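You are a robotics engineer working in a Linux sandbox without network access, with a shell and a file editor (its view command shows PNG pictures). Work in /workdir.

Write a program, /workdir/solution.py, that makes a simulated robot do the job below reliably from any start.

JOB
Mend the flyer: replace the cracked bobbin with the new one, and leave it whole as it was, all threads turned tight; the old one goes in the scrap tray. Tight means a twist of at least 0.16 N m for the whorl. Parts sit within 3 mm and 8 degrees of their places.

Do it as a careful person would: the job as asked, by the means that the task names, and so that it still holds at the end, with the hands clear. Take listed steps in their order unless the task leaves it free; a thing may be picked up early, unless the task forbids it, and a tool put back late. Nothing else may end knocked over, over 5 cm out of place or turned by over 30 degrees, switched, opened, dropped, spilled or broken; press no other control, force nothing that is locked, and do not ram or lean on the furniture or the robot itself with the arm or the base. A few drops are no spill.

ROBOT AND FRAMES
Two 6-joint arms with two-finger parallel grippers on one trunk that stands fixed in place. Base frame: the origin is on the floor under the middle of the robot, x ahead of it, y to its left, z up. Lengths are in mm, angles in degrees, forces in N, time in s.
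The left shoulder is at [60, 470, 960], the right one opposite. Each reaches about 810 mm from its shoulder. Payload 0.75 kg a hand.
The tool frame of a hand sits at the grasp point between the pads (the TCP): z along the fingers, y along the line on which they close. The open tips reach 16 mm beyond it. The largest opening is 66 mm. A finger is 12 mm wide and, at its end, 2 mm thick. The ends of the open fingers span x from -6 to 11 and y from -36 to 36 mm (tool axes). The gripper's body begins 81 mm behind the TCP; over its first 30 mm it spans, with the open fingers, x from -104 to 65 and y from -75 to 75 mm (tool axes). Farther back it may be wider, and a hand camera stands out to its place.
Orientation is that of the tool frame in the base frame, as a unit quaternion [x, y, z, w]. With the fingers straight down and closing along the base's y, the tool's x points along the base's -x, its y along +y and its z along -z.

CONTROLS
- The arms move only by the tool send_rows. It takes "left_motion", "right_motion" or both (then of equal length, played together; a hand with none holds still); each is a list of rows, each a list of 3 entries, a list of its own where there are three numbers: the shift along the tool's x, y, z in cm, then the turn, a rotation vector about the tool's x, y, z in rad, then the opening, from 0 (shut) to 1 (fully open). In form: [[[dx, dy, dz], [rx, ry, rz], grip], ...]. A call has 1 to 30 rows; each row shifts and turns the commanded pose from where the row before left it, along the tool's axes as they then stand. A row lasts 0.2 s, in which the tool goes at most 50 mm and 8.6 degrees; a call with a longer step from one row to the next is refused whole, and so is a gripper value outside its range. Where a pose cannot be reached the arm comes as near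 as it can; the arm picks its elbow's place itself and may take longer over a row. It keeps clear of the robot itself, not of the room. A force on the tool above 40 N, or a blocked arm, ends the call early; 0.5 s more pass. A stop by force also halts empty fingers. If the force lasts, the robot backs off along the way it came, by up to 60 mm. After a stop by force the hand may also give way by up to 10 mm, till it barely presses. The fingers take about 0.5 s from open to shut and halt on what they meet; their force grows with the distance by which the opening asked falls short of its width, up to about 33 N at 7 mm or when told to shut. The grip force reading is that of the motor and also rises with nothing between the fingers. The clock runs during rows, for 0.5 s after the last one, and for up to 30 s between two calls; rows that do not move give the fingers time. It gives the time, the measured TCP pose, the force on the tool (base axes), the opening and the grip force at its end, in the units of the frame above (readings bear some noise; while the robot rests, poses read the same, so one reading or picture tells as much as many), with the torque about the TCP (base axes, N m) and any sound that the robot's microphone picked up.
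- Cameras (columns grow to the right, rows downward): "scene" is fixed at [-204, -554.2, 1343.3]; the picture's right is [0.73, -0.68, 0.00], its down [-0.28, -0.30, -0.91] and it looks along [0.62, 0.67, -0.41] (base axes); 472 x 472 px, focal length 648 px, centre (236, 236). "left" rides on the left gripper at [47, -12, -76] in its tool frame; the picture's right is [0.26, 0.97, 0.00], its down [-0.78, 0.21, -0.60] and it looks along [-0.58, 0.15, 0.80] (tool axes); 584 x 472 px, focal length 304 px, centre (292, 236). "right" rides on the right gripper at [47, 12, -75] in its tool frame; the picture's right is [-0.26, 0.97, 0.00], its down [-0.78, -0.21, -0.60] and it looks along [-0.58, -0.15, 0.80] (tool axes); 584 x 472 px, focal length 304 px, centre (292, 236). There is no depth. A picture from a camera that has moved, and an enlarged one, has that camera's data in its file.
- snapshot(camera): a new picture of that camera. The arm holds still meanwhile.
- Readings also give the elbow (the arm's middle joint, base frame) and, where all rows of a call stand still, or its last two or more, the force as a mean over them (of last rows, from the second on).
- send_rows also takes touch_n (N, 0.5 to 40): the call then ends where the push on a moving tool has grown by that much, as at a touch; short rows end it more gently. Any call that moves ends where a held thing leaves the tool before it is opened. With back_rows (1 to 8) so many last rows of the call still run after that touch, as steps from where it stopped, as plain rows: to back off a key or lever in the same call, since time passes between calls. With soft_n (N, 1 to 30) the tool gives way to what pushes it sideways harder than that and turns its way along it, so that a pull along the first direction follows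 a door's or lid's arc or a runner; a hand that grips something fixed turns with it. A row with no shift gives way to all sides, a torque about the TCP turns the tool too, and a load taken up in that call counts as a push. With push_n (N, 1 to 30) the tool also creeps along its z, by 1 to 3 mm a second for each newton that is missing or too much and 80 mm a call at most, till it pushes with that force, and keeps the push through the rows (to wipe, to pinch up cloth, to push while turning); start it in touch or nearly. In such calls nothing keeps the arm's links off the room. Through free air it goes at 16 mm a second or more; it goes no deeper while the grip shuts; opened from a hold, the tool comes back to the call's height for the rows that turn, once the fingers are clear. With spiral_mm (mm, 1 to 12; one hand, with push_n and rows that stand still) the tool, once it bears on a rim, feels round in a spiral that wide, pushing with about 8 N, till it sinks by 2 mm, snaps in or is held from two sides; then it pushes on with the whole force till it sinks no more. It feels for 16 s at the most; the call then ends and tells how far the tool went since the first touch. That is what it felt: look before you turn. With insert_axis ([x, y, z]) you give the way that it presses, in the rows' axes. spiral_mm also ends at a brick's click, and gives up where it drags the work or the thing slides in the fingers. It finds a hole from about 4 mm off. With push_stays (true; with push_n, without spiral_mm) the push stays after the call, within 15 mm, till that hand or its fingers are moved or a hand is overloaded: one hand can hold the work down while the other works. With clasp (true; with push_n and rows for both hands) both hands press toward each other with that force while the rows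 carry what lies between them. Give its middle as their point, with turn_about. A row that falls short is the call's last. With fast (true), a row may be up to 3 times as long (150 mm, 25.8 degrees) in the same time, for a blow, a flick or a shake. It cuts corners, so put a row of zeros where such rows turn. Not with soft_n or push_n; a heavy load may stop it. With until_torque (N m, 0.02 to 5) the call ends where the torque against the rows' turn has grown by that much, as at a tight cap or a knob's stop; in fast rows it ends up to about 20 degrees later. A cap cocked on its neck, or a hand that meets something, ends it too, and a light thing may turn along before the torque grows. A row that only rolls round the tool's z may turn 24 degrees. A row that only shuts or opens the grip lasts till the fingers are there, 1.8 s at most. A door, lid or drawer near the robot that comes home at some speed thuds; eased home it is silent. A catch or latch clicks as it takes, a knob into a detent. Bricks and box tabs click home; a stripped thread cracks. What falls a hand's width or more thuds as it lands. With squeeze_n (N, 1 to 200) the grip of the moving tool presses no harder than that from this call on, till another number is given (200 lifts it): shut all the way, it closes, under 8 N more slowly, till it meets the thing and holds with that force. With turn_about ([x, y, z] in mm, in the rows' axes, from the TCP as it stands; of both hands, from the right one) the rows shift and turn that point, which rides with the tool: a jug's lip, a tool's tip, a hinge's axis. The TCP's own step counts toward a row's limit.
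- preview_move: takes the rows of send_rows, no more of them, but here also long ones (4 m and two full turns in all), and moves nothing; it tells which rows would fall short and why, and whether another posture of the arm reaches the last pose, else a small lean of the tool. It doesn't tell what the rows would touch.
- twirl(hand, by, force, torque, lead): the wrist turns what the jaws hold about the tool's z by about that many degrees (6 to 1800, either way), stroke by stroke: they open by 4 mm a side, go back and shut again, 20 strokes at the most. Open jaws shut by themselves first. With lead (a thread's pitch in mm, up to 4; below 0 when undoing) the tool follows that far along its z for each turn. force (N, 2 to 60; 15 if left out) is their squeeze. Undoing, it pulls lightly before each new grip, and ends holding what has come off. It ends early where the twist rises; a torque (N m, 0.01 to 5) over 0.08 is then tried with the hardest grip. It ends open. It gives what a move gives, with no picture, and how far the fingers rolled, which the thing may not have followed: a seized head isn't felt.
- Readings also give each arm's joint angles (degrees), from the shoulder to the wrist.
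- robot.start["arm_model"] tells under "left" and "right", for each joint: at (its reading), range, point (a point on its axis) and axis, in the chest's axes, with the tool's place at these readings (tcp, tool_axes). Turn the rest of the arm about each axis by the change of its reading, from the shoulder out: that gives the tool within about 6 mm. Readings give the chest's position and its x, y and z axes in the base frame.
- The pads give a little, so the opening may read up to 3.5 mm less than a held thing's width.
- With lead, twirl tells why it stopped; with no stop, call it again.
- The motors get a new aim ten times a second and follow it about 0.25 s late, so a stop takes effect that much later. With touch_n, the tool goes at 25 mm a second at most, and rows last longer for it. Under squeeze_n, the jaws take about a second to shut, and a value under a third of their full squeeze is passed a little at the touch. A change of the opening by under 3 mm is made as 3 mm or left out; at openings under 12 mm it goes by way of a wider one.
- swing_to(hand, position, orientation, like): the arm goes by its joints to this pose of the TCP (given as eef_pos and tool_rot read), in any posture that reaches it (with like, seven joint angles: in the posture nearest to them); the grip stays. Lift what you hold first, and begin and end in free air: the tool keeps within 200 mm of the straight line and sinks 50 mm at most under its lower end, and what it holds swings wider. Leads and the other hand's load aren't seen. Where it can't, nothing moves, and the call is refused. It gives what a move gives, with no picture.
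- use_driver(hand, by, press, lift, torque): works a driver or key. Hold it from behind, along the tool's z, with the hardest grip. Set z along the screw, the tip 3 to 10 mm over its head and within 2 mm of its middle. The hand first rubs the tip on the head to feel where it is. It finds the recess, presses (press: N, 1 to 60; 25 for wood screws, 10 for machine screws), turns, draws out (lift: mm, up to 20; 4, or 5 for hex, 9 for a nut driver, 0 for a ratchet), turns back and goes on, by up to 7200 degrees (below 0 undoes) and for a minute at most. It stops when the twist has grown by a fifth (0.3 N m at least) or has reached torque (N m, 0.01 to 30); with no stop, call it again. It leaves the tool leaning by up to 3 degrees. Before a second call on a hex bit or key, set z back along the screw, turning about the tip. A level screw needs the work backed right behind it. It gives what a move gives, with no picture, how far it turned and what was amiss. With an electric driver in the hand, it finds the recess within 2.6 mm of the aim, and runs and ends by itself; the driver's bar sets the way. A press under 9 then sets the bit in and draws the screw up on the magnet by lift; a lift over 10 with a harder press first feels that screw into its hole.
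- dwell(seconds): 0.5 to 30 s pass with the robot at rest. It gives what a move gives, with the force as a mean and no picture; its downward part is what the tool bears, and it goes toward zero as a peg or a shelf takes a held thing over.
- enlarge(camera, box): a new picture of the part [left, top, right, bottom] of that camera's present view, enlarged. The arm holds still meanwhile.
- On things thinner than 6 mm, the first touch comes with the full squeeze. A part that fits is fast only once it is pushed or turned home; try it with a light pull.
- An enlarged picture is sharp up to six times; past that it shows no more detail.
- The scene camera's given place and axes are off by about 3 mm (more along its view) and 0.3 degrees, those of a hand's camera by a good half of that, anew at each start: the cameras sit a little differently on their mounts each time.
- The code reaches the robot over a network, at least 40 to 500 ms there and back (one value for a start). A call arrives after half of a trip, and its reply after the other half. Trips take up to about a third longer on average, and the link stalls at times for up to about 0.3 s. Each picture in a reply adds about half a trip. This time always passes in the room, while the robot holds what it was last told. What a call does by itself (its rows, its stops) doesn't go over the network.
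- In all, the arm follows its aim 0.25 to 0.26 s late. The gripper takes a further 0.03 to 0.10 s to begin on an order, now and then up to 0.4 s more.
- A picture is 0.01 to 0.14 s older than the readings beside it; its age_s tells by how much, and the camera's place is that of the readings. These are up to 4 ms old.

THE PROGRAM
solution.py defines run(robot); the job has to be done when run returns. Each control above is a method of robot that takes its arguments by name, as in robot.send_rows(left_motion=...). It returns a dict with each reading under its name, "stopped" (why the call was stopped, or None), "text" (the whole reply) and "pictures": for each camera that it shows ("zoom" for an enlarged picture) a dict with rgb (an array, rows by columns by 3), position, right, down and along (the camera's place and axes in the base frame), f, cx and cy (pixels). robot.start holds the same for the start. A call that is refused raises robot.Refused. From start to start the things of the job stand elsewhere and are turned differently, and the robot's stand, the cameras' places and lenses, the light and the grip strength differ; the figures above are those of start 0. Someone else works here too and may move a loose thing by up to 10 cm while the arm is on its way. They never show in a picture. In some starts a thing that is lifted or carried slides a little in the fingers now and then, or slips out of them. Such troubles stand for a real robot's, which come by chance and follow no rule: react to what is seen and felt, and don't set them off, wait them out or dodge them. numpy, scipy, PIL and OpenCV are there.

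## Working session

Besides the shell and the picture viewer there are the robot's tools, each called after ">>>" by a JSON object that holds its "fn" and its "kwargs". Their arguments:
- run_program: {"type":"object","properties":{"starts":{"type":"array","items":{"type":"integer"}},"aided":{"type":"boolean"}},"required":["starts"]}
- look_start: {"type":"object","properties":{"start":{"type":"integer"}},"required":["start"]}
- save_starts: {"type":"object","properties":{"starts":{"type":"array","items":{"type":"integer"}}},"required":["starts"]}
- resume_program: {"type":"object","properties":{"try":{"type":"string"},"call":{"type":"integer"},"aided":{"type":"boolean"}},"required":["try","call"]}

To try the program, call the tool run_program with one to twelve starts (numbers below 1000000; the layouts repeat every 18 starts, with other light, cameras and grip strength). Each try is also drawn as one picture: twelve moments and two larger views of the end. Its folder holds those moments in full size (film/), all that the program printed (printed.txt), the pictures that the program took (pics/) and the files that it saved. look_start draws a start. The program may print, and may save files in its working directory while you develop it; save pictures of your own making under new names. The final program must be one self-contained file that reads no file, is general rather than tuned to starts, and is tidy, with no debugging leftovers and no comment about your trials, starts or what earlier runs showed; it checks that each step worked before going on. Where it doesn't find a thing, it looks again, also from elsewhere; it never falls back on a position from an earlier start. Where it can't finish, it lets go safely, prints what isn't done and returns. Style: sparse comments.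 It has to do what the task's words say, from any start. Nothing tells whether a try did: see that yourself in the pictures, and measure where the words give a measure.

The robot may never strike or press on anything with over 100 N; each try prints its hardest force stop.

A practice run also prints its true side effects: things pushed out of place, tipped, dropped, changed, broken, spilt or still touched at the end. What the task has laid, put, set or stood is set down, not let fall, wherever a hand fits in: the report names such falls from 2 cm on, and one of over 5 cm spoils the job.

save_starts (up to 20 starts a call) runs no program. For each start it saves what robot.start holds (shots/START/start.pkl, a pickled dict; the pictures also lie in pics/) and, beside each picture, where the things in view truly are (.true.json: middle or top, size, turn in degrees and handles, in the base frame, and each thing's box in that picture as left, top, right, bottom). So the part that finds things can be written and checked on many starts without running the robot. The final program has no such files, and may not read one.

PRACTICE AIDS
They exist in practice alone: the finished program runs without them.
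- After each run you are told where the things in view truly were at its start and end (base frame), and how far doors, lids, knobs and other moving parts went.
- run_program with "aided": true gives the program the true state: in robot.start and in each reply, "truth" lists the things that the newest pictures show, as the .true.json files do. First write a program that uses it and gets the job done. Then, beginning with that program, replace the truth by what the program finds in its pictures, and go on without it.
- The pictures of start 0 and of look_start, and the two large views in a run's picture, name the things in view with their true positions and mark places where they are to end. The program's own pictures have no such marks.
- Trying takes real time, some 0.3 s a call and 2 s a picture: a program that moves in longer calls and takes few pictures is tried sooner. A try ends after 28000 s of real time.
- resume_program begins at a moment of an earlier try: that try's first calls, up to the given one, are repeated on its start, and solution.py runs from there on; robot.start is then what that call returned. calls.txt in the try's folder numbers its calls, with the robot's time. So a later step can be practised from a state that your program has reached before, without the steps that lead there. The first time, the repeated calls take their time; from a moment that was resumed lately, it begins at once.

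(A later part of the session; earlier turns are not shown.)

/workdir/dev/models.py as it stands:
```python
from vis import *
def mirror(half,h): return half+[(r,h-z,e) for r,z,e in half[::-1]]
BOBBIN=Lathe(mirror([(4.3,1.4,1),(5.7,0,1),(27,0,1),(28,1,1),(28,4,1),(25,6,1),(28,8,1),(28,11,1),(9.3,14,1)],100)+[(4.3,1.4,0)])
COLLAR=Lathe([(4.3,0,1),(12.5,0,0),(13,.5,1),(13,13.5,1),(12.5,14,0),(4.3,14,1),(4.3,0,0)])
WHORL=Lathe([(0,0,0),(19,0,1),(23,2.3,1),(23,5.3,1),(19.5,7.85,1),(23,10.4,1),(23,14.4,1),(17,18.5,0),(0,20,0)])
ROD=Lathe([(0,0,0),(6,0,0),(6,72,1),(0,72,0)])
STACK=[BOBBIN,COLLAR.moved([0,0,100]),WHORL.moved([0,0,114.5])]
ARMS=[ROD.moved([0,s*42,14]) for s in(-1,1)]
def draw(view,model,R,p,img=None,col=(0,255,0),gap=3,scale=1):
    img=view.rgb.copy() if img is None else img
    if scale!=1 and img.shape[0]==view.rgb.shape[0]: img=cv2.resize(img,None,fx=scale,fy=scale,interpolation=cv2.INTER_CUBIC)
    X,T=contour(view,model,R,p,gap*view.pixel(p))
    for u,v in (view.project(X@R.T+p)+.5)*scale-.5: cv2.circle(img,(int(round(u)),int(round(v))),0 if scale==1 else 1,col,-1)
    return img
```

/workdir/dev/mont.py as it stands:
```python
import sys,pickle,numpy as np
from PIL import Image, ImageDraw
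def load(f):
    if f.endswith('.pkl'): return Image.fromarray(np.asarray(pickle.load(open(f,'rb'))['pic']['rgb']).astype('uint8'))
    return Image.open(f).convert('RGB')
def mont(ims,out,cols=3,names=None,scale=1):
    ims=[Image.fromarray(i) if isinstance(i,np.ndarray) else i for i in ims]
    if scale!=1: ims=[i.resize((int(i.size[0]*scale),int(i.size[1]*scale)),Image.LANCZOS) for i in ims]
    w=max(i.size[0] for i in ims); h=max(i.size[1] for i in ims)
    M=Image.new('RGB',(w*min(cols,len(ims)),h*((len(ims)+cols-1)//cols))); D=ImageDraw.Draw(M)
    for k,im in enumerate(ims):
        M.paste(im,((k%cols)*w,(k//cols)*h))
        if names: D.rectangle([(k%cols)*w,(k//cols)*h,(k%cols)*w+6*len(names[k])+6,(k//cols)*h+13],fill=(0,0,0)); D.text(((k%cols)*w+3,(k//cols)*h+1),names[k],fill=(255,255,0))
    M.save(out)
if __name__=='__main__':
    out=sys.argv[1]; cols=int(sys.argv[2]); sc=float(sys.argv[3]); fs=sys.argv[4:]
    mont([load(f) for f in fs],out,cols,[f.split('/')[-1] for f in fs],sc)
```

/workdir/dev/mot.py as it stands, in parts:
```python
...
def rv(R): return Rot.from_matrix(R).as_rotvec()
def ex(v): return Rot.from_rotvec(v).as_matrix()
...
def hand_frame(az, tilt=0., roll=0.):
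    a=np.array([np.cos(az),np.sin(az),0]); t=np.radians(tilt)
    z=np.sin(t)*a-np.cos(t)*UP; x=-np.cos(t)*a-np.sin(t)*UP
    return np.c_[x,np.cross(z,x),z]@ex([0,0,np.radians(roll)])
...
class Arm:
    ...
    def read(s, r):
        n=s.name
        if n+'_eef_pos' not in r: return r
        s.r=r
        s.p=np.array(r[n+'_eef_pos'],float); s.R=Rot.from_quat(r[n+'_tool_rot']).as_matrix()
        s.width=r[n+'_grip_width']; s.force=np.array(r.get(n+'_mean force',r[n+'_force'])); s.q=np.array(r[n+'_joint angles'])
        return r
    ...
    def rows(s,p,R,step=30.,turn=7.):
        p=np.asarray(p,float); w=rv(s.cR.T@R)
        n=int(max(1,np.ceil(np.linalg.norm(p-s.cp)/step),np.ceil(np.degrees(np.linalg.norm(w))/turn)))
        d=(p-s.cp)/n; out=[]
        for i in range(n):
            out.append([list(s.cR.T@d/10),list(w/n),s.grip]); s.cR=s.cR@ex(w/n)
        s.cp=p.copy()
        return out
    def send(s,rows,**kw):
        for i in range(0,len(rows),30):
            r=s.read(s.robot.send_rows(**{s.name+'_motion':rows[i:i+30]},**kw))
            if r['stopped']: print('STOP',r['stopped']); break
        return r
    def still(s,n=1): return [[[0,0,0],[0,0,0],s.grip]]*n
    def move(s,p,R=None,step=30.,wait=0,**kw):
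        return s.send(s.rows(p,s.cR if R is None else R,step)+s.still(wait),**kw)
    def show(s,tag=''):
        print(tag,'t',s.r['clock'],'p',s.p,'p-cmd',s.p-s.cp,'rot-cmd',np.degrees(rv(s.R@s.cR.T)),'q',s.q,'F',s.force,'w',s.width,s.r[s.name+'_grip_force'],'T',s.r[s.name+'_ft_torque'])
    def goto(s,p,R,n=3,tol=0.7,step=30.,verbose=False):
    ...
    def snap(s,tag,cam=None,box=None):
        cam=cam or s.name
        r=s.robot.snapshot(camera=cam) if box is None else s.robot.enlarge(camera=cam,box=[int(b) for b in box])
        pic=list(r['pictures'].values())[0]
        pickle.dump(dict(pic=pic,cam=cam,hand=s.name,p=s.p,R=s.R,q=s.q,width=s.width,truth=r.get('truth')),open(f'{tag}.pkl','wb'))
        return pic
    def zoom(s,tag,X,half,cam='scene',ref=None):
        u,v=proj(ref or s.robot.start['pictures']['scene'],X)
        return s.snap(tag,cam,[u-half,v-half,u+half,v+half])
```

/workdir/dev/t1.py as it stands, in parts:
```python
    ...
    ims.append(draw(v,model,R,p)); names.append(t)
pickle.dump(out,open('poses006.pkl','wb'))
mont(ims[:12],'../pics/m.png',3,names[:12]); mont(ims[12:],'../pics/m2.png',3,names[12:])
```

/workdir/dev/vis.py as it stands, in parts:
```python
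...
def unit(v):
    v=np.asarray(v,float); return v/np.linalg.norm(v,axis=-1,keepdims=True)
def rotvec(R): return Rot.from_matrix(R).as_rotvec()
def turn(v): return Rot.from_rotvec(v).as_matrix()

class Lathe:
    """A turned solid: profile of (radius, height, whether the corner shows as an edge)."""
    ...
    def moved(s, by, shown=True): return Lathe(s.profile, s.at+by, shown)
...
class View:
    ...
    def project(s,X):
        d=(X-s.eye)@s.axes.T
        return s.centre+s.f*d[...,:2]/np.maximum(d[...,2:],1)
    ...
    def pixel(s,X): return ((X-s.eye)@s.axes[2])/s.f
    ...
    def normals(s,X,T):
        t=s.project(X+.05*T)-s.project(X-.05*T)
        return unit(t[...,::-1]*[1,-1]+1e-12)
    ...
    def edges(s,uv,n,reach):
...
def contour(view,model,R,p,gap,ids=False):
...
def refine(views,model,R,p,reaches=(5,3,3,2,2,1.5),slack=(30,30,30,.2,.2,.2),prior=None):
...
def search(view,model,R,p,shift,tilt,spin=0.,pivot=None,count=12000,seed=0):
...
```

View /workdir/pics/m.png

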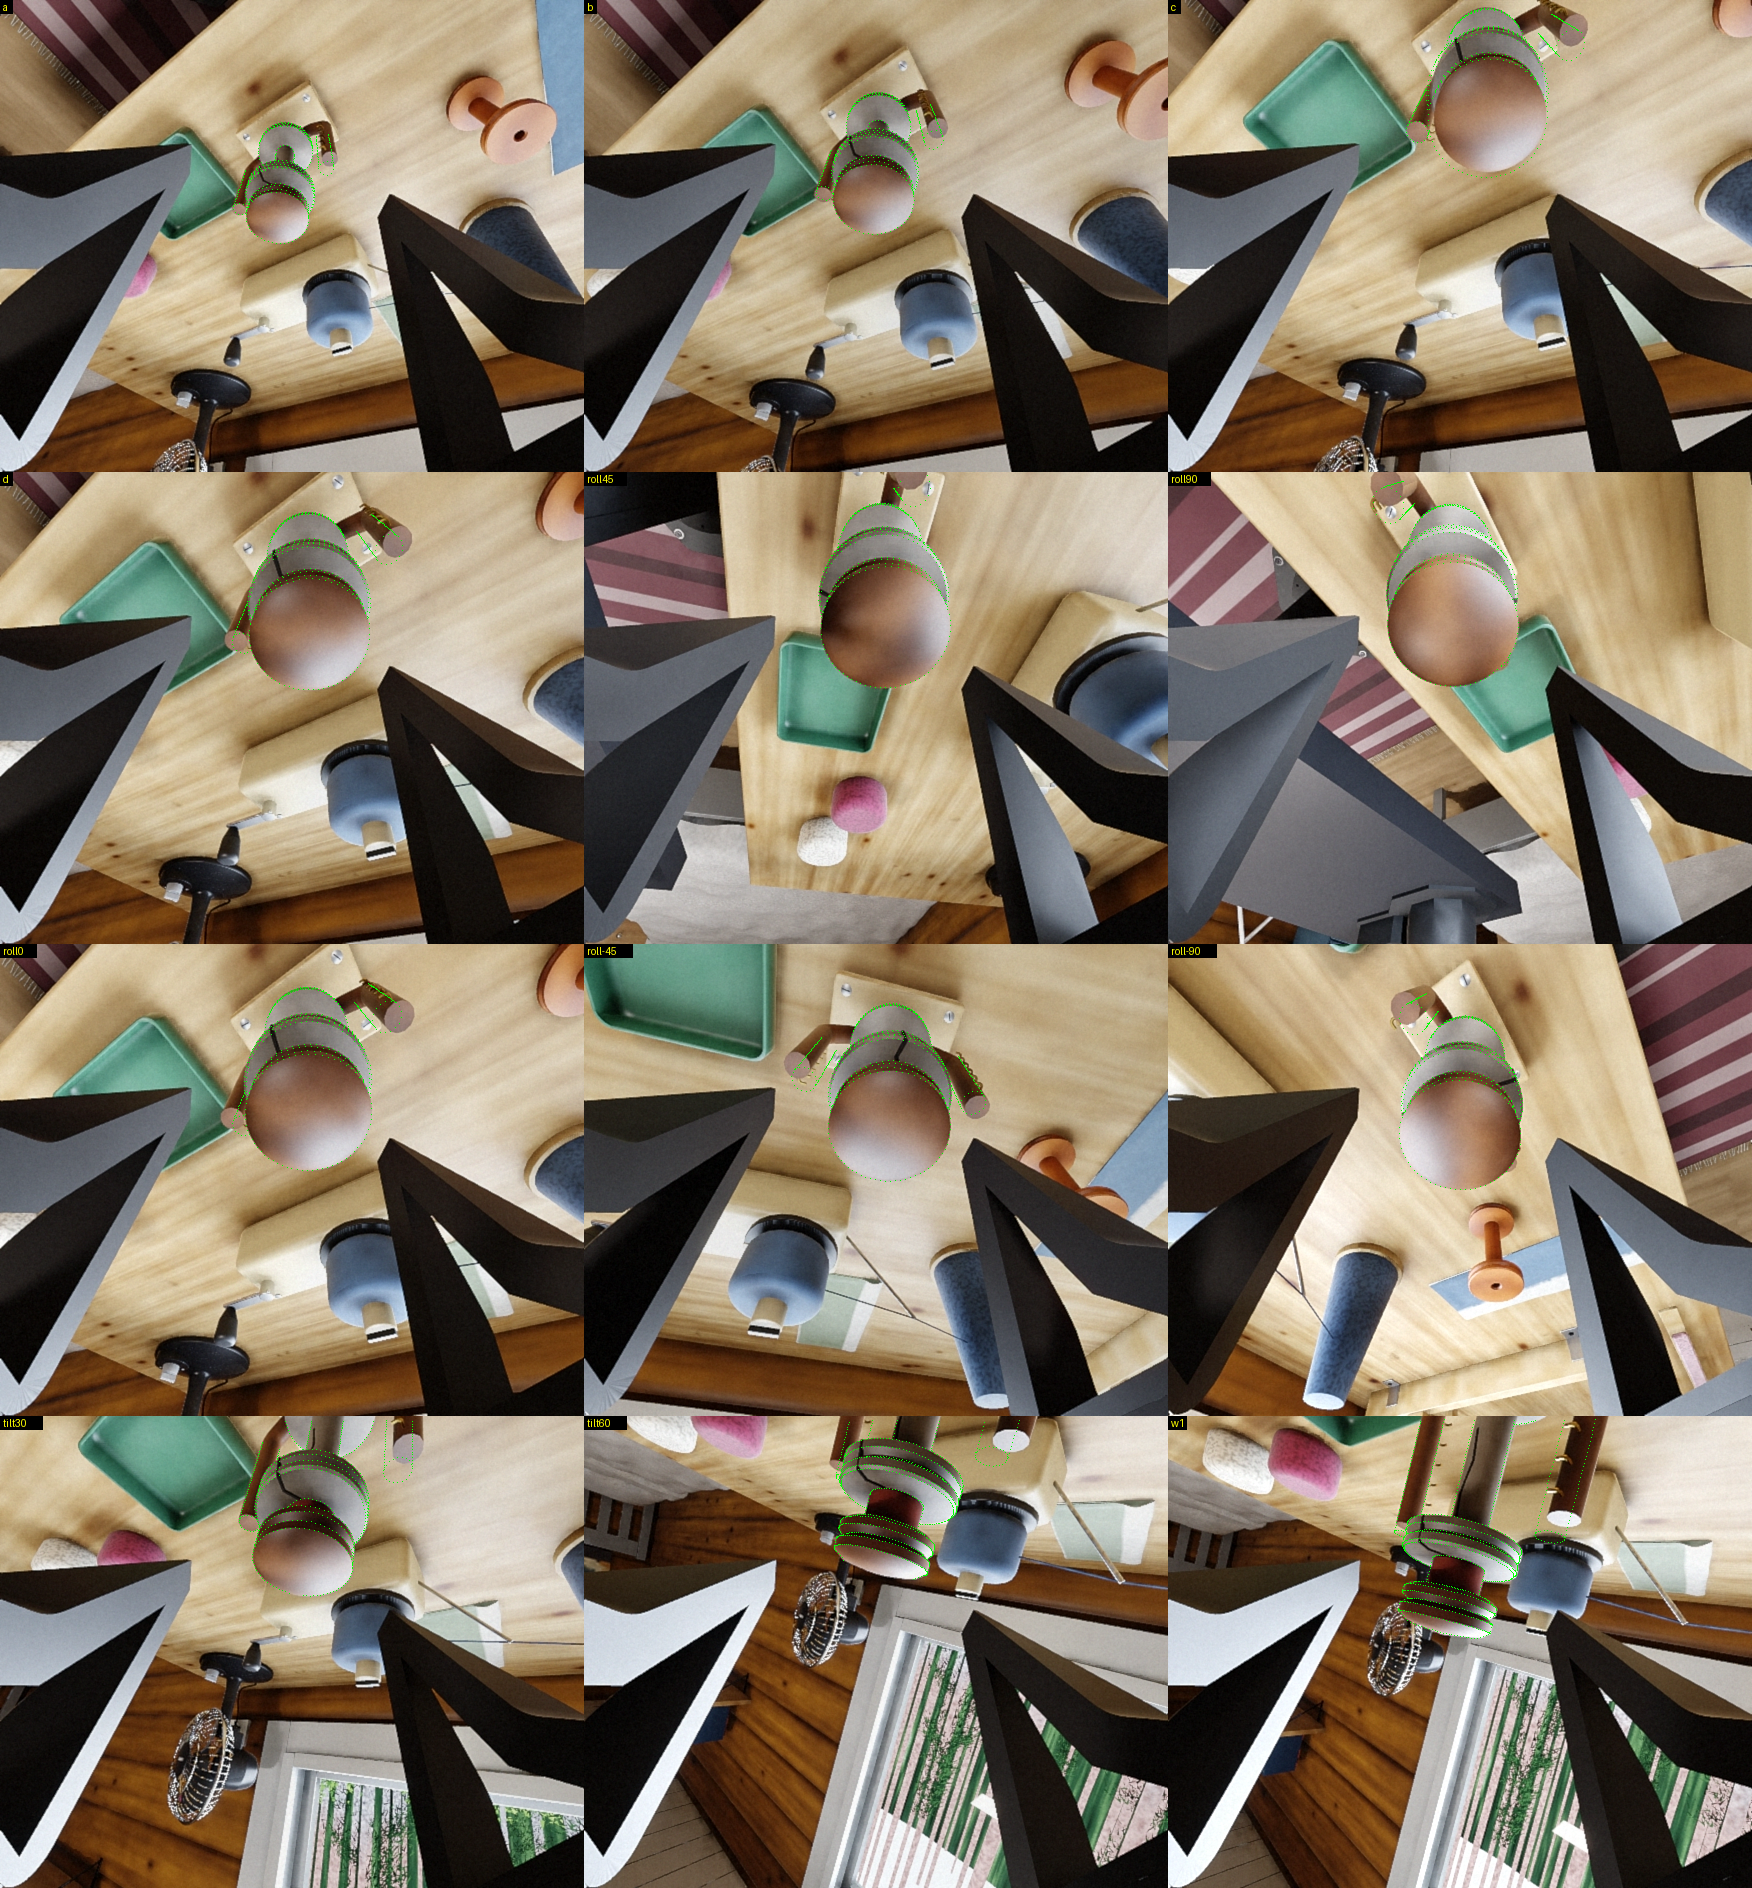

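```bash
cd /workdir/dev; cat > ba.py <<'EOF'
import pickle,sys
from models import *
from mont import mont
np.set_printoptions(precision=2,suppress=True,linewidth=200)
def vertex_fit(cases,model,reach=4,mirror_of=None):
    """cases: (view,R,p). Prints (dr,dz) of each profile vertex and (dx,dy) per solid."""
    shown=[m for m in model if m.shown]; rows={}
    for v,R,p in cases:
        X,T,I=contour(v,model,R,p,3*v.pixel(p),True)
        if len(X)==0: continue
        W=X@R.T+p; n=v.normals(W,T@R.T); uv=v.project(W); off,w=v.edges(uv,n,reach)
        G=np.stack([((v.project(W+.1*a)-uv)*n).sum(1)/.1 for a in R.T],1)
        for k,m in enumerate(shown):
            s=I[:,0]==k
            if not s.any(): continue
            rad=X[s]-m.at; rad[:,2]=0; rad=unit(rad+1e-9)
            J=np.zeros((s.sum(),2*len(m.profile)+2)); i=np.arange(s.sum()); kk=I[s,1].astype(int); t=I[s,2]
            gr=(G[s]*rad).sum(1); gz=G[s][:,2]
            J[i,2*kk]+=(1-t)*gr; J[i,2*kk+1]+=(1-t)*gz; k2=np.minimum(kk+1,len(m.profile)-1); J[i,2*k2]+=t*gr; J[i,2*k2+1]+=t*gz
            if m.at[:2].any(): J[:,-2:]=G[s][:,:2]
            rows.setdefault(k,[]).append((J,off[s],w[s]))
    for k,d in rows.items():
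        J,off,w=(np.concatenate(c) for c in zip(*d)); x=np.zeros(J.shape[1])
        for it in range(12):
            kk=w/(1+((off-J@x)/max(.7,reach*.7**it))**2)**2
            H=(J.T*kk)@J+np.eye(len(x))*1; x=np.linalg.solve(H,(J.T*kk)@off)
        sd=np.sqrt(np.diag(np.linalg.inv(H)))
        print('solid',k,shown[k].at,'dxy',x[-2:])
        for j,(r,z,e) in enumerate(shown[k].profile):
            if min(sd[2*j],sd[2*j+1])<.5: print('   (%.2f,%.2f) -> (%.2f,%.2f)  sd %.2f %.2f'%(r,z,r+x[2*j],z+x[2*j+1],sd[2*j],sd[2*j+1]))
if __name__=='__main__':
    P=pickle.load(open('poses006.pkl','rb')); cw=[];cn=[];ims=[]
    ROD=Lathe([(0,0,0),(6.5,0,0),(6.5,66,1),(0,66,0)]); ARMS=[ROD.moved([0,s*47,16]) for s in(-1,1)]
    for t,(R,p) in P.items():
        v=View(pickle.load(open(f'../runs/006_start3/{t}.pkl','rb'))['pic']); z=View(pickle.load(open(f'../runs/006_start3/{t}z0.pkl','rb'))['pic'])
        model=STACK+ARMS if t[0]=='w' else [BOBBIN]
        if t[0]=='w':
            best=max((refine([z,v],model,R@turn([0,0,a]),p,(8,6,4,3,2,2)) for a in np.radians(np.arange(-8,9,2))),key=lambda f:f[2]); R,p=best[:2]; print(t,best[2],np.degrees(rotvec(R.T)))
        (cw if t[0]=='w' else cn).append((z,R,p)); ims.append(draw(z,model,R,p,gap=6))
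    vertex_fit(cw,STACK+ARMS); vertex_fit(cn,[BOBBIN])
    mont(ims,'../pics/m.png',3)
EOF
python3 ba.py
```

```text
w1 0.6036281298582628 [-3.02 -0.56  0.99]
w2 0.5792462538628202 [-2.74 -0.75  2.19]
w3 0.6211674755194591 [-2.81 -0.82  1.81]
w4 0.6493064337020962 [-2.42 -0.8   1.6 ]
w5 0.6440001616042745 [-2.85 -0.78  0.85]
solid 0 [0. 0. 0.] dxy [0. 0.]
   (27.00,0.00) -> (26.96,-0.03)  sd 0.13 0.05
   (28.00,1.00) -> (27.94,1.02)  sd 0.05 0.04
   (28.00,4.00) -> (28.03,4.03)  sd 0.04 0.03
   (25.00,6.00) -> (25.93,6.03)  sd 0.17 0.05
   (28.00,8.00) -> (28.00,8.01)  sd 0.05 0.03
   (28.00,11.00) -> (28.03,11.00)  sd 0.03 0.02
   (9.30,14.00) -> (9.47,14.09)  sd 0.04 0.04
   (9.30,86.00) -> (9.58,85.87)  sd 0.04 0.03
   (28.00,89.00) -> (27.99,89.01)  sd 0.03 0.02
   (28.00,92.00) -> (28.01,92.01)  sd 0.02 0.01
   (25.00,94.00) -> (26.13,94.07)  sd 0.10 0.02
   (28.00,96.00) -> (27.99,95.98)  sd 0.03 0.01
   (28.00,99.00) -> (28.01,98.98)  sd 0.02 0.01
   (27.00,100.00) -> (26.95,100.01)  sd 0.03 0.01
solid 1 [  0.   0. 100.] dxy [0. 0.]
   (13.00,0.50) -> (12.85,0.23)  sd 0.04 0.02
   (13.00,13.50) -> (13.15,13.76)  sd 0.05 0.03
solid 2 [  0.    0.  114.5] dxy [0. 0.]
   (19.00,0.00) -> (18.96,0.04)  sd 0.08 0.02
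   (23.00,2.30) -> (22.99,2.42)  sd 0.03 0.01
   (23.00,5.30) -> (23.03,5.43)  sd 0.03 0.01
   (19.50,7.85) -> (20.44,7.97)  sd 0.05 0.01
   (23.00,10.40) -> (22.93,10.38)  sd 0.03 0.01
   (23.00,14.40) -> (23.03,14.39)  sd 0.03 0.01
   (17.00,18.50) -> (18.51,17.85)  sd 0.19 0.10
   (0.00,20.00) -> (0.06,20.66)  sd 1.00 0.12
solid 3 [  0. -47.  16.] dxy [ 0.18 -0.24]
   (6.50,0.00) -> (6.60,-0.00)  sd 0.04 1.00
   (6.50,66.00) -> (6.53,66.21)  sd 0.04 0.05
solid 4 [ 0. 47. 16.] dxy [ 0.89 -0.51]
   (6.50,0.00) -> (6.54,0.00)  sd 0.04 1.00
   (6.50,66.00) -> (6.51,65.81)  sd 0.03 0.15
solid 0 [0. 0. 0.] dxy [0. 0.]
   (27.00,0.00) -> (26.64,-0.18)  sd 0.34 0.21
   (28.00,1.00) -> (27.87,1.00)  sd 0.05 0.07
   (28.00,4.00) -> (28.00,3.99)  sd 0.05 0.06
   (25.00,6.00) -> (25.03,5.55)  sd 0.85 0.41
   (28.00,8.00) -> (27.91,7.96)  sd 0.05 0.05
   (28.00,11.00) -> (28.01,10.91)  sd 0.03 0.04
   (9.30,14.00) -> (9.30,14.03)  sd 0.04 0.08
   (9.30,86.00) -> (9.36,85.97)  sd 0.03 0.06
   (28.00,89.00) -> (27.94,89.03)  sd 0.02 0.02
   (28.00,92.00) -> (27.99,92.01)  sd 0.02 0.02
   (25.00,94.00) -> (26.27,94.07)  sd 0.08 0.02
   (28.00,96.00) -> (28.00,96.00)  sd 0.02 0.01
   (28.00,99.00) -> (27.98,98.99)  sd 0.01 0.01
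   (27.00,100.00) -> (27.04,100.00)  sd 0.01 0.01
   (5.70,100.00) -> (5.69,99.97)  sd 0.03 0.03
   (4.30,98.60) -> (4.25,98.50)  sd 0.03 0.08
```

View /workdir/pics/m.png

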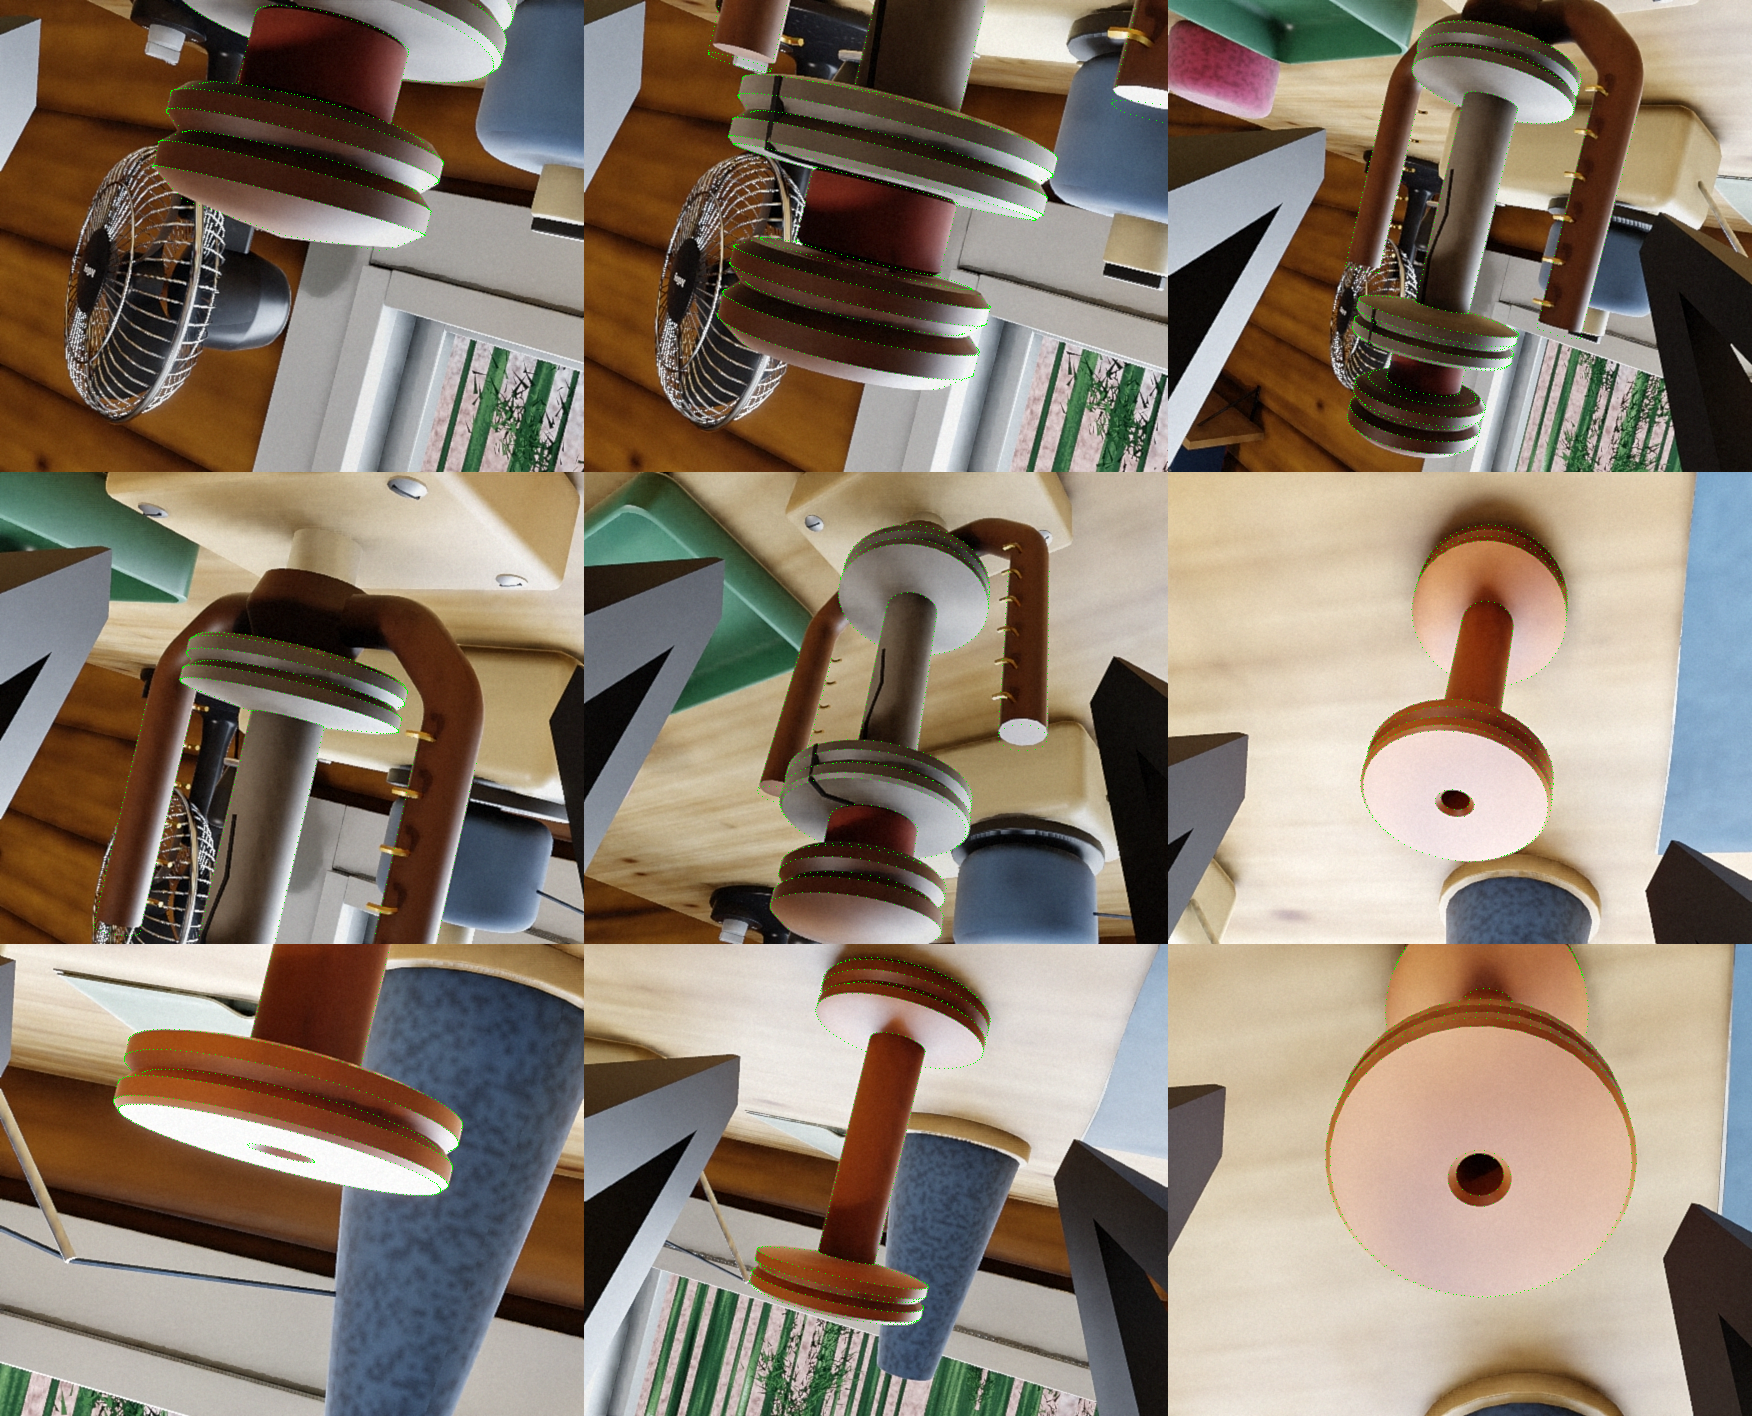

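```bash
cd /workdir; python3 - <<'EOF'
import re
s=open('dev/models.py').read()
a=s.index('BOBBIN=');b=s.index('def draw')
s=s[:a]+'''BOBBIN=Lathe(mirror([(4.2,1.5,1),(5.7,0,1),(27,0,1),(28,1,1),(28,4,1),(26,6,1),(28,8,1),(28,11,1),(9.5,14,1)],100)+[(4.2,1.5,0)])
COLLAR=Lathe([(4.3,0,1),(12.5,0,0),(13,.3,1),(13,13.7,1),(12.5,14,0),(4.3,14,1),(4.3,0,0)])
WHORL=Lathe([(0,0,0),(19,0,1),(23,2.4,1),(23,5.4,1),(20.3,7.9,1),(23,10.4,1),(23,14.4,1),(18.4,18,0),(0,20,0)])
ROD=Lathe([(0,0,0),(6.5,0,0),(6.5,66,1),(0,66,0)])
STACK=[BOBBIN,COLLAR.moved([0,0,100]),WHORL.moved([0,0,114.5])]
ARMS=[ROD.moved([0,s*47,16]) for s in(-1,1)]
'''+s[b:]
open('dev/models.py','w').write(s)
EOF
cat > solution.py <<'EOF'
import sys; sys.path.insert(0,'/workdir/dev')
from mot import *
from models import *
def tr(r,n='whorl'):
    return [(t['centre'],t['yaw'],t['tilt']) for t in r['truth'] if t['name']==n]
def run(robot):
    T = {t['name']: t for t in robot.start['truth']}
    L,Rr=Arm(robot,'left'),Arm(robot,'right')
    F=np.array(T['cracked bobbin']['centre'])-[0,0,50]
    Rr.move([300,-400,1150],hand_frame(0))
    az=L.az(F); a=np.array([np.cos(az),np.sin(az),0]); H=hand_frame(az)
    L.move(F-50*a+[0,0,200],H,wait=2)
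    v=View(L.snap('a')); R,p,s,C=search(v,STACK+ARMS,np.eye(3),F,7,3,3,pivot=L.p); print(s,p,np.degrees(rv(R)))
    L.goto(p+R@[0,0,158],R@H,verbose=True)
    v=View(L.snap('b')); R,p,s,C=search(v,STACK+ARMS,R,p,2,.7,1,pivot=L.p); print(s,p,np.degrees(rv(R)))
    L.goto(p+R@[0,0,132],R@H,n=6,verbose=True)
    v=View(L.snap('c')); R,p,s,C=search(v,STACK+ARMS,R,p,2,.7,1,pivot=L.p); print(s,p,np.degrees(rv(R)),R.T@(L.p-p))
    L.zoom('cz',F+[0,0,132],45)
    L.grip=0; L.send(L.still(1),squeeze_n=30); L.show('grip')
    v=View(L.snap('d')); R,p,s,C=search(v,STACK+ARMS,R,p,2,.7,1,pivot=L.p); print(s,p,np.degrees(rv(R)),R.T@(L.p-p))
    L.zoom('dz',F+[0,0,132],45)
    for k in range(6):
        r=L.move(L.cp,L.cR@ex([0,0,np.radians(-12)]),until_torque=0.6); L.show('turn'); print(r['stopped'],tr(r))
        if r['stopped']: break
    print(r['text'])
    L.zoom('ez',F+[0,0,132],45)
EOF
```

```text
(no output)
```

>>> {"fn": "run_program", "kwargs": {"starts": [3], "aided": true}}

```text
start 3: the program ran to its end; ended at 26 s after 23 calls; force stops 0; side effects: flyer whorl is still touched; picture: runs/007_start3/film.png
truly, at the start (base frame, mm): new bobbin middle [514.0, 253.0, 830.0], turned 18.0 degrees; leather collar middle [430.0, 60.0, 945.0], turned -90.0 degrees; whorl middle [430.0, 60.0, 963.0], turned -90.0 degrees; cracked bobbin middle [430.0, 60.0, 888.0], turned -90.0 degrees; scrap tray inside top [415.0, -105.0, 784.0], turned -90.0 degrees; scrap tray middle [415.0, -105.0, 795.0], turned -90.0 degrees; cake of yarn middle [480.0, -285.0, 807.0], turned -90.0 degrees; woven place mat middle [510.0, 374.0, 781.0], its own corners [[661.0, 318.0, 781.0], [660.0, 320.0, 783.0], [362.0, 322.0, 783.0], [361.0, 321.0, 781.0]],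 52% lying open
truly, at the end (base frame, mm): new bobbin middle [514.0, 253.0, 830.0], turned 18.0 degrees; leather collar middle [430.0, 60.0, 945.0], turned -90.0 degrees; whorl middle [430.0, 60.0, 963.0], turned -19.0 degrees; cracked bobbin middle [430.0, 60.0, 888.0], turned -90.0 degrees; scrap tray inside top [415.0, -105.0, 784.0], turned -90.0 degrees; scrap tray middle [415.0, -105.0, 795.0], turned -90.0 degrees; yarn winder crank middle [650.0, -165.0, 882.0], turned to 0.0 degrees (shut 0.0, open 360.0); fourth handwork table drawer middle [500.0, 171.0, 655.0], slid to 0.0 (shut 0.0, open 340.0); cone of yarn middle [710.0, 240.0, 871.0], turned -90.0 degrees; cake of yarn middle [440.0, -405.0, 807.0], turned -90.0 degrees; woven place mat middle [510.0, 374.0, 781.0], its own corners [[661.0, 318.0, 781.0], [660.0, 320.0, 783.0], [362.0, 322.0, 783.0], [361.0, 321.0, 781.0]], 52% lying open; fifth handwork table drawer middle [501.0, -135.0, 655.0], slid to 0.0 (shut 0.0, open 340.0); cake of yarn middle [480.0, -285.0, 807.0], turned -90.0 degrees
truly, parts that move: yarn winder crank turns from 0 (shut) to 360 (open) degrees: 0 at the start, 0 to 0 on the way, 0 at the end; fourth handwork table drawer slides from 0 (shut) to 340 (open) mm: 0 at the start, 0 to 0 on the way, 0 at the end; fifth handwork table drawer slides from 0 (shut) to 340 (open) mm: 0 at the start, 0 to 0 on the way, 0 at the end
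7728494232833 [431.7   70.96 837.63] [2.86 0.91 0.05] [ -0.89   1.29 131.27]
grip t 17.1 p [433.   66.1 969.1] p-cmd [  1.28  -1.1  -18.22] rot-cmd [1.45 1.23 0.04] q [ 47.6  48.3   0.   31.4  -1.1 102.9  -0.7] F [ 8.84 -9.65  2.33] w 43.7 26.2 T [0.05, 0.33, 0.02]
0.5975511740709503 [431.92  71.   837.53] [2.9  0.87 0.33] [ -0.92   1.76 131.65]
turn t 19.3 p [433.   66.  969.2] p-cmd [  1.28  -1.2  -18.12] rot-cmd [ 1.38  1.26 -1.36] q [ 47.6  48.2   0.   31.5  -1.1 102.8   9.8] F [ 7.6 -8.   0.1] w 43.7 26.1 T [0.09, 0.01, -0.3]
None [([430.0, 60.0, 963.0], -80.0, 0)]
turn t 20.4 p [433.   66.  969.2] p-cmd [  1.28  -1.2  -18.12] rot-cmd [ 1.41  1.14 -0.54] q [ 47.6  48.2   0.   31.5  -1.1 102.8  22.7] F [ 7.5 -8.3  0.1] w 43.7 26.2 T [0.23, 0.01, -0.11]
None [([430.0, 60.0, 963.0], -67.0, 0)]
turn t 21.6 p [433.   65.9 969.3] p-cmd [  1.28  -1.3  -18.02] rot-cmd [ 1.29  1.18 -0.67] q [ 47.7  48.2   0.   31.5  -1.1 102.8  34.6] F [ 8.1 -7.   0.6] w 43.7 26.2 T [0.37, -0.08, -0.04]
None [([430.0, 60.0, 963.0], -55.0, 0)]
turn t 22.8 p [433.2  66.1 969.4] p-cmd [  1.48  -1.1  -17.92] rot-cmd [ 1.41  1.21 -0.49] q [ 47.7  48.3   0.   31.4  -1.1 102.8  46.7] F [ 2.5 -2.5 -0.4] w 43.7 25.5 T [0.29, -0.02, -0.06]
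None [([430.0, 60.0, 963.0], -43.0, 0)]
turn t 23.9 p [433.4  65.7 969.7] p-cmd [  1.68  -1.5  -17.62] rot-cmd [ 1.44  1.26 -0.44] q [ 47.7  48.7   0.   30.6  -1.1 103.4  58.8] F [ -4.1   6.7 -11. ] w 43.7 25.4 T [-0.05, -0.21, -0.05]
None [([430.0, 60.0, 963.0], -31.0, 0)]
turn t 25.1 p [433.3  66.1 969.4] p-cmd [  1.58  -1.1  -17.92] rot-cmd [ 1.28  1.18 -0.48] q [ 47.7  48.3   0.   31.4  -1.1 102.9  70.8] F [ 10.1 -10.7   3.9] w 43.7 25.8 T [0.47, 0.25, -0.07]
None [([430.0, 60.0, 963.0], -19.0, 0)]
clock: 25.1
left_eef_pos: [433.3, 66.1, 969.4]
left_tool_rot: [-0.202, 0.979, 0.023, -0.003]
left_force: [10.1, -10.7, 3.9]
left_ft_torque: [0.47, 0.25, -0.07]
left_grip_width: 43.7
left_grip_force: 25.8
left_joint angles: [47.7, 48.3, 0.0, 31.4, -1.1, 102.9, 70.8]
left_elbow: [237.9, 275.0, 1115.2]
right_eef_pos: [299.9, -402.5, 1147.2]
right_tool_rot: [0.002, 1.0, 0.003, -0.003]
right_force: [1.8, 0.4, 0.6]
right_ft_torque: [0.02, -0.03, 0.0]
right_grip_width: 65.9
right_grip_force: 0.1
right_joint angles: [15.2, -18.3, 0.0, 92.1, 0.5, 106.5, 15.6]
right_elbow: [23.7, -480.0, 1263.8]
left joints allow a turn about the tool's z of: [240.0, -100.0]
chest position: [0.1, -0.0, 960.2]
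chest axes: [[1.0, 0.0, 0.0], [0.0, 1.0, 0.0001], [0.0, -0.0001, 1.0]]
```

```bash
cd /workdir/runs/007_start3; head -22 printed.txt; cat calls.txt | tr '\n' ';'; python3 ../../dev/mont.py ../../pics/m.png 3 1 b.pkl c.pkl d.pkl cz.pkl dz.pkl ez.pkl
```

```text
0.6149138379353619 [430.38  73.42 835.54] [2.63 0.84 0.42]
  goto t 7.7 p [431.1  65.7 990. ] p-cmd [-3.03 -0.49 -3.25] rot-cmd [ 0.42  0.69 -0.14] q [ 47.9  53.3   0.   17.6  -1.3 112.2  -0.5] F [-0.3 -0.1  0.4] w 65.9 0.1 T [0.09, 0.1, 0.01]
  goto t 8.6 p [434.6  65.1 996.2] p-cmd [-1.15 -1.56 -0.41] rot-cmd [-0.12  0.05 -0.29] q [ 47.7  54.    0.   14.9  -1.3 112.8  -0.5] F [-2.3  2.7 -1.4] w 65.9 0.0 T [-0.15, -0.04, -0.03]
  goto t 9.6 p [433.2  66.5 993.5] p-cmd [-0.68 -1.23 -0.26] rot-cmd [-0.02 -0.01 -0.06] q [ 47.7  54.    0.   15.5  -1.4 113.1  -0.3] F [-2.8  3.8 -0.7] w 65.9 0.2 T [-0.11, -0.06, -0.05]
  goto end t 9.6 p [433.2  66.5 993.5] p-cmd [-0.68 -1.23 -0.26] rot-cmd [-0.02 -0.01 -0.06] q [ 47.7  54.    0.   15.5  -1.4 113.1  -0.3] F [-2.8  3.8 -0.7] w 65.9 0.2 T [-0.11, -0.06, -0.05]
0.665123182017854 [430.78  72.7  837.37] [ 2.86  1.02 -0.13]
  goto t 11.4 p [435.1  65.3 959.6] p-cmd [ 1.31 -2.05 -9.85] rot-cmd [0.46 0.25 0.21] q [ 47.7  50.    0.   30.   -1.4 103.4  -0.5] F [-2.1  1.8 -1.8] w 65.9 0.1 T [-0.12, -0.1, 0.02]
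  goto t 12.4 p [433.   67.4 964.9] p-cmd [  1.2   -0.76 -14.14] rot-cmd [1.32 0.83 0.22] q [ 47.7  49.9   0.   29.2  -1.4 104.8  -0.8] F [ 1.3 -1.7  0.3] w 65.9 0.0 T [0.02, 0.01, 0.0]
  goto t 13.3 p [433.3  65.8 965.2] p-cmd [  1.39  -1.08 -18.13] rot-cmd [1.63 1.3  0.13] q [ 47.7  49.6   0.   29.7  -1.  104.1  -0.8] F [ 8.7 -9.5  2.1] w 65.9 0.1 T [0.11, 0.06, 0.01]
  goto t 14.3 p [432.9  65.7 968.8] p-cmd [  1.18  -1.5  -18.52] rot-cmd [1.39 1.38 0.04] q [ 47.7  48.6   0.   30.9  -1.1 103.2  -0.8] F [ 8.1 -9.6  2.9] w 65.9 0.0 T [0.09, 0.12, -0.01]
  goto end t 14.3 p [432.9  65.7 968.8] p-cmd [  1.18  -1.5  -18.52] rot-cmd [1.39 1.38 0.04] q [ 47.7  48.6   0.   30.9  -1.1 103.2  -0.8] F [ 8.1 -9.6  2.9] w 65.9 0.0 T [0.09, 0.12, -0.01]
0.6587728494232833 [431.7   70.96 837.63] [2.86 0.91 0.05] [ -0.89   1.29 131.27]
grip t 17.1 p [433.   66.1 969.1] p-cmd [  1.28  -1.1  -18.22] rot-cmd [1.45 1.23 0.04] q [ 47.6  48.3   0.   31.4  -1.1 102.9  -0.7] F [ 8.84 -9.65  2.33] w 43.7 26.2 T [0.05, 0.33, 0.02]
0.5975511740709503 [431.92  71.   837.53] [2.9  0.87 0.33] [ -0.92   1.76 131.65]
turn t 19.3 p [433.   66.  969.2] p-cmd [  1.28  -1.2  -18.12] rot-cmd [ 1.38  1.26 -1.36] q [ 47.6  48.2   0.   31.5  -1.1 102.8   9.8] F [ 7.6 -8.   0.1] w 43.7 26.1 T [0.09, 0.01, -0.3]
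None [([430.0, 60.0, 963.0], -80.0, 0)]
turn t 20.4 p [433.   66.  969.2] p-cmd [  1.28  -1.2  -18.12] rot-cmd [ 1.41  1.14 -0.54] q [ 47.6  48.2   0.   31.5  -1.1 102.8  22.7] F [ 7.5 -8.3  0.1] w 43.7 26.2 T [0.23, 0.01, -0.11]
None [([430.0, 60.0, 963.0], -67.0, 0)]
turn t 21.6 p [433.   65.9 969.3] p-cmd [  1.28  -1.3  -18.02] rot-cmd [ 1.29  1.18 -0.67] q [ 47.7  48.2   0.   31.5  -1.1 102.8  34.6] F [ 8.1 -7.   0.6] w 43.7 26.2 T [0.37, -0.08, -0.04]
None [([430.0, 60.0, 963.0], -55.0, 0)]
turn t 22.8 p [433.2  66.1 969.4] p-cmd [  1.48  -1.1  -17.92] rot-cmd [ 1.41  1.21 -0.49] q [ 47.7  48.3   0.   31.4  -1.1 102.8  46.7] F [ 2.5 -2.5 -0.4] w 43.7 25.5 T [0.29, -0.02, -0.06]
None [([430.0, 60.0, 963.0], -43.0, 0)]
1 2.9 s send_rows;2 5.4 s send_rows;3 5.7 s snapshot;4 7.7 s send_rows;5 8.6 s send_rows;6 9.6 s send_rows;7 9.8 s snapshot;8 11.4 s send_rows;9 12.4 s send_rows;10 13.3 s send_rows;11 14.3 s send_rows;12 14.6 s snapshot;13 15.3 s enlarge;14 17.1 s send_rows;15 17.3 s snapshot;16 18.0 s enlarge;17 19.3 s send_rows;18 20.4 s send_rows;19 21.6 s send_rows;20 22.8 s send_rows;21 23.9 s send_rows;22 25.1 s send_rows;23 25.3 s enlarge;
```

View /workdir/pics/m.png

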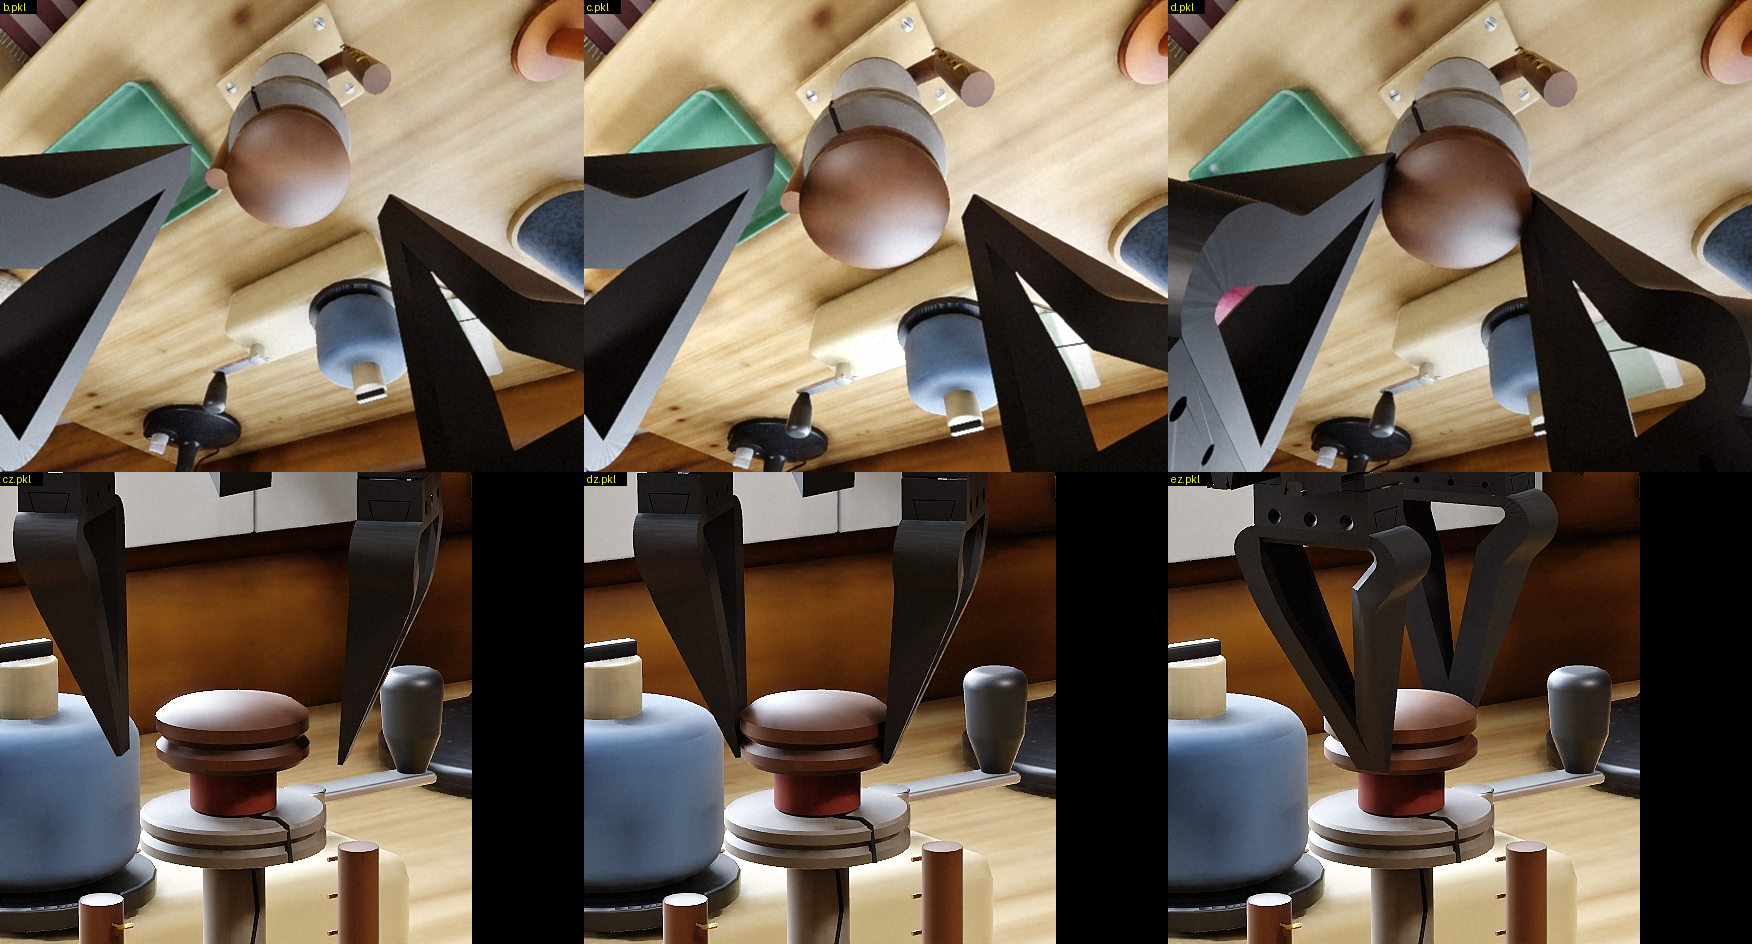

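```bash
cd /workdir; cat > solution.py <<'EOF'
import sys,pickle; sys.path.insert(0,'/workdir/dev')
from mot import *
from models import *
def tr(r,n='whorl'):
    return [(t['centre'],t['yaw'],t['tilt']) for t in r['truth'] if t['name']==n]
def short(r): print({k:v for k,v in r.items() if k not in('truth','pictures','text') and not k.startswith(('right','chest'))})
def run(robot):
    sc=pickle.load(open('/workdir/shots/3/start.pkl','rb'))['pictures']['scene']
    L=Arm(robot,'left'); F=np.array([430,60,838.])
    L.grip=0
    for k in range(6):
        r=L.read(robot.twirl(hand='left',by=-360,force=15,lead=-1.5)); short(r); print(r['text'].split('\n')[-4:],tr(r))
        L.zoom(f'z{k}',F+[0,0,132],45,ref=sc)
        if L.width<47: break
EOF
```

```text
(no output)
```

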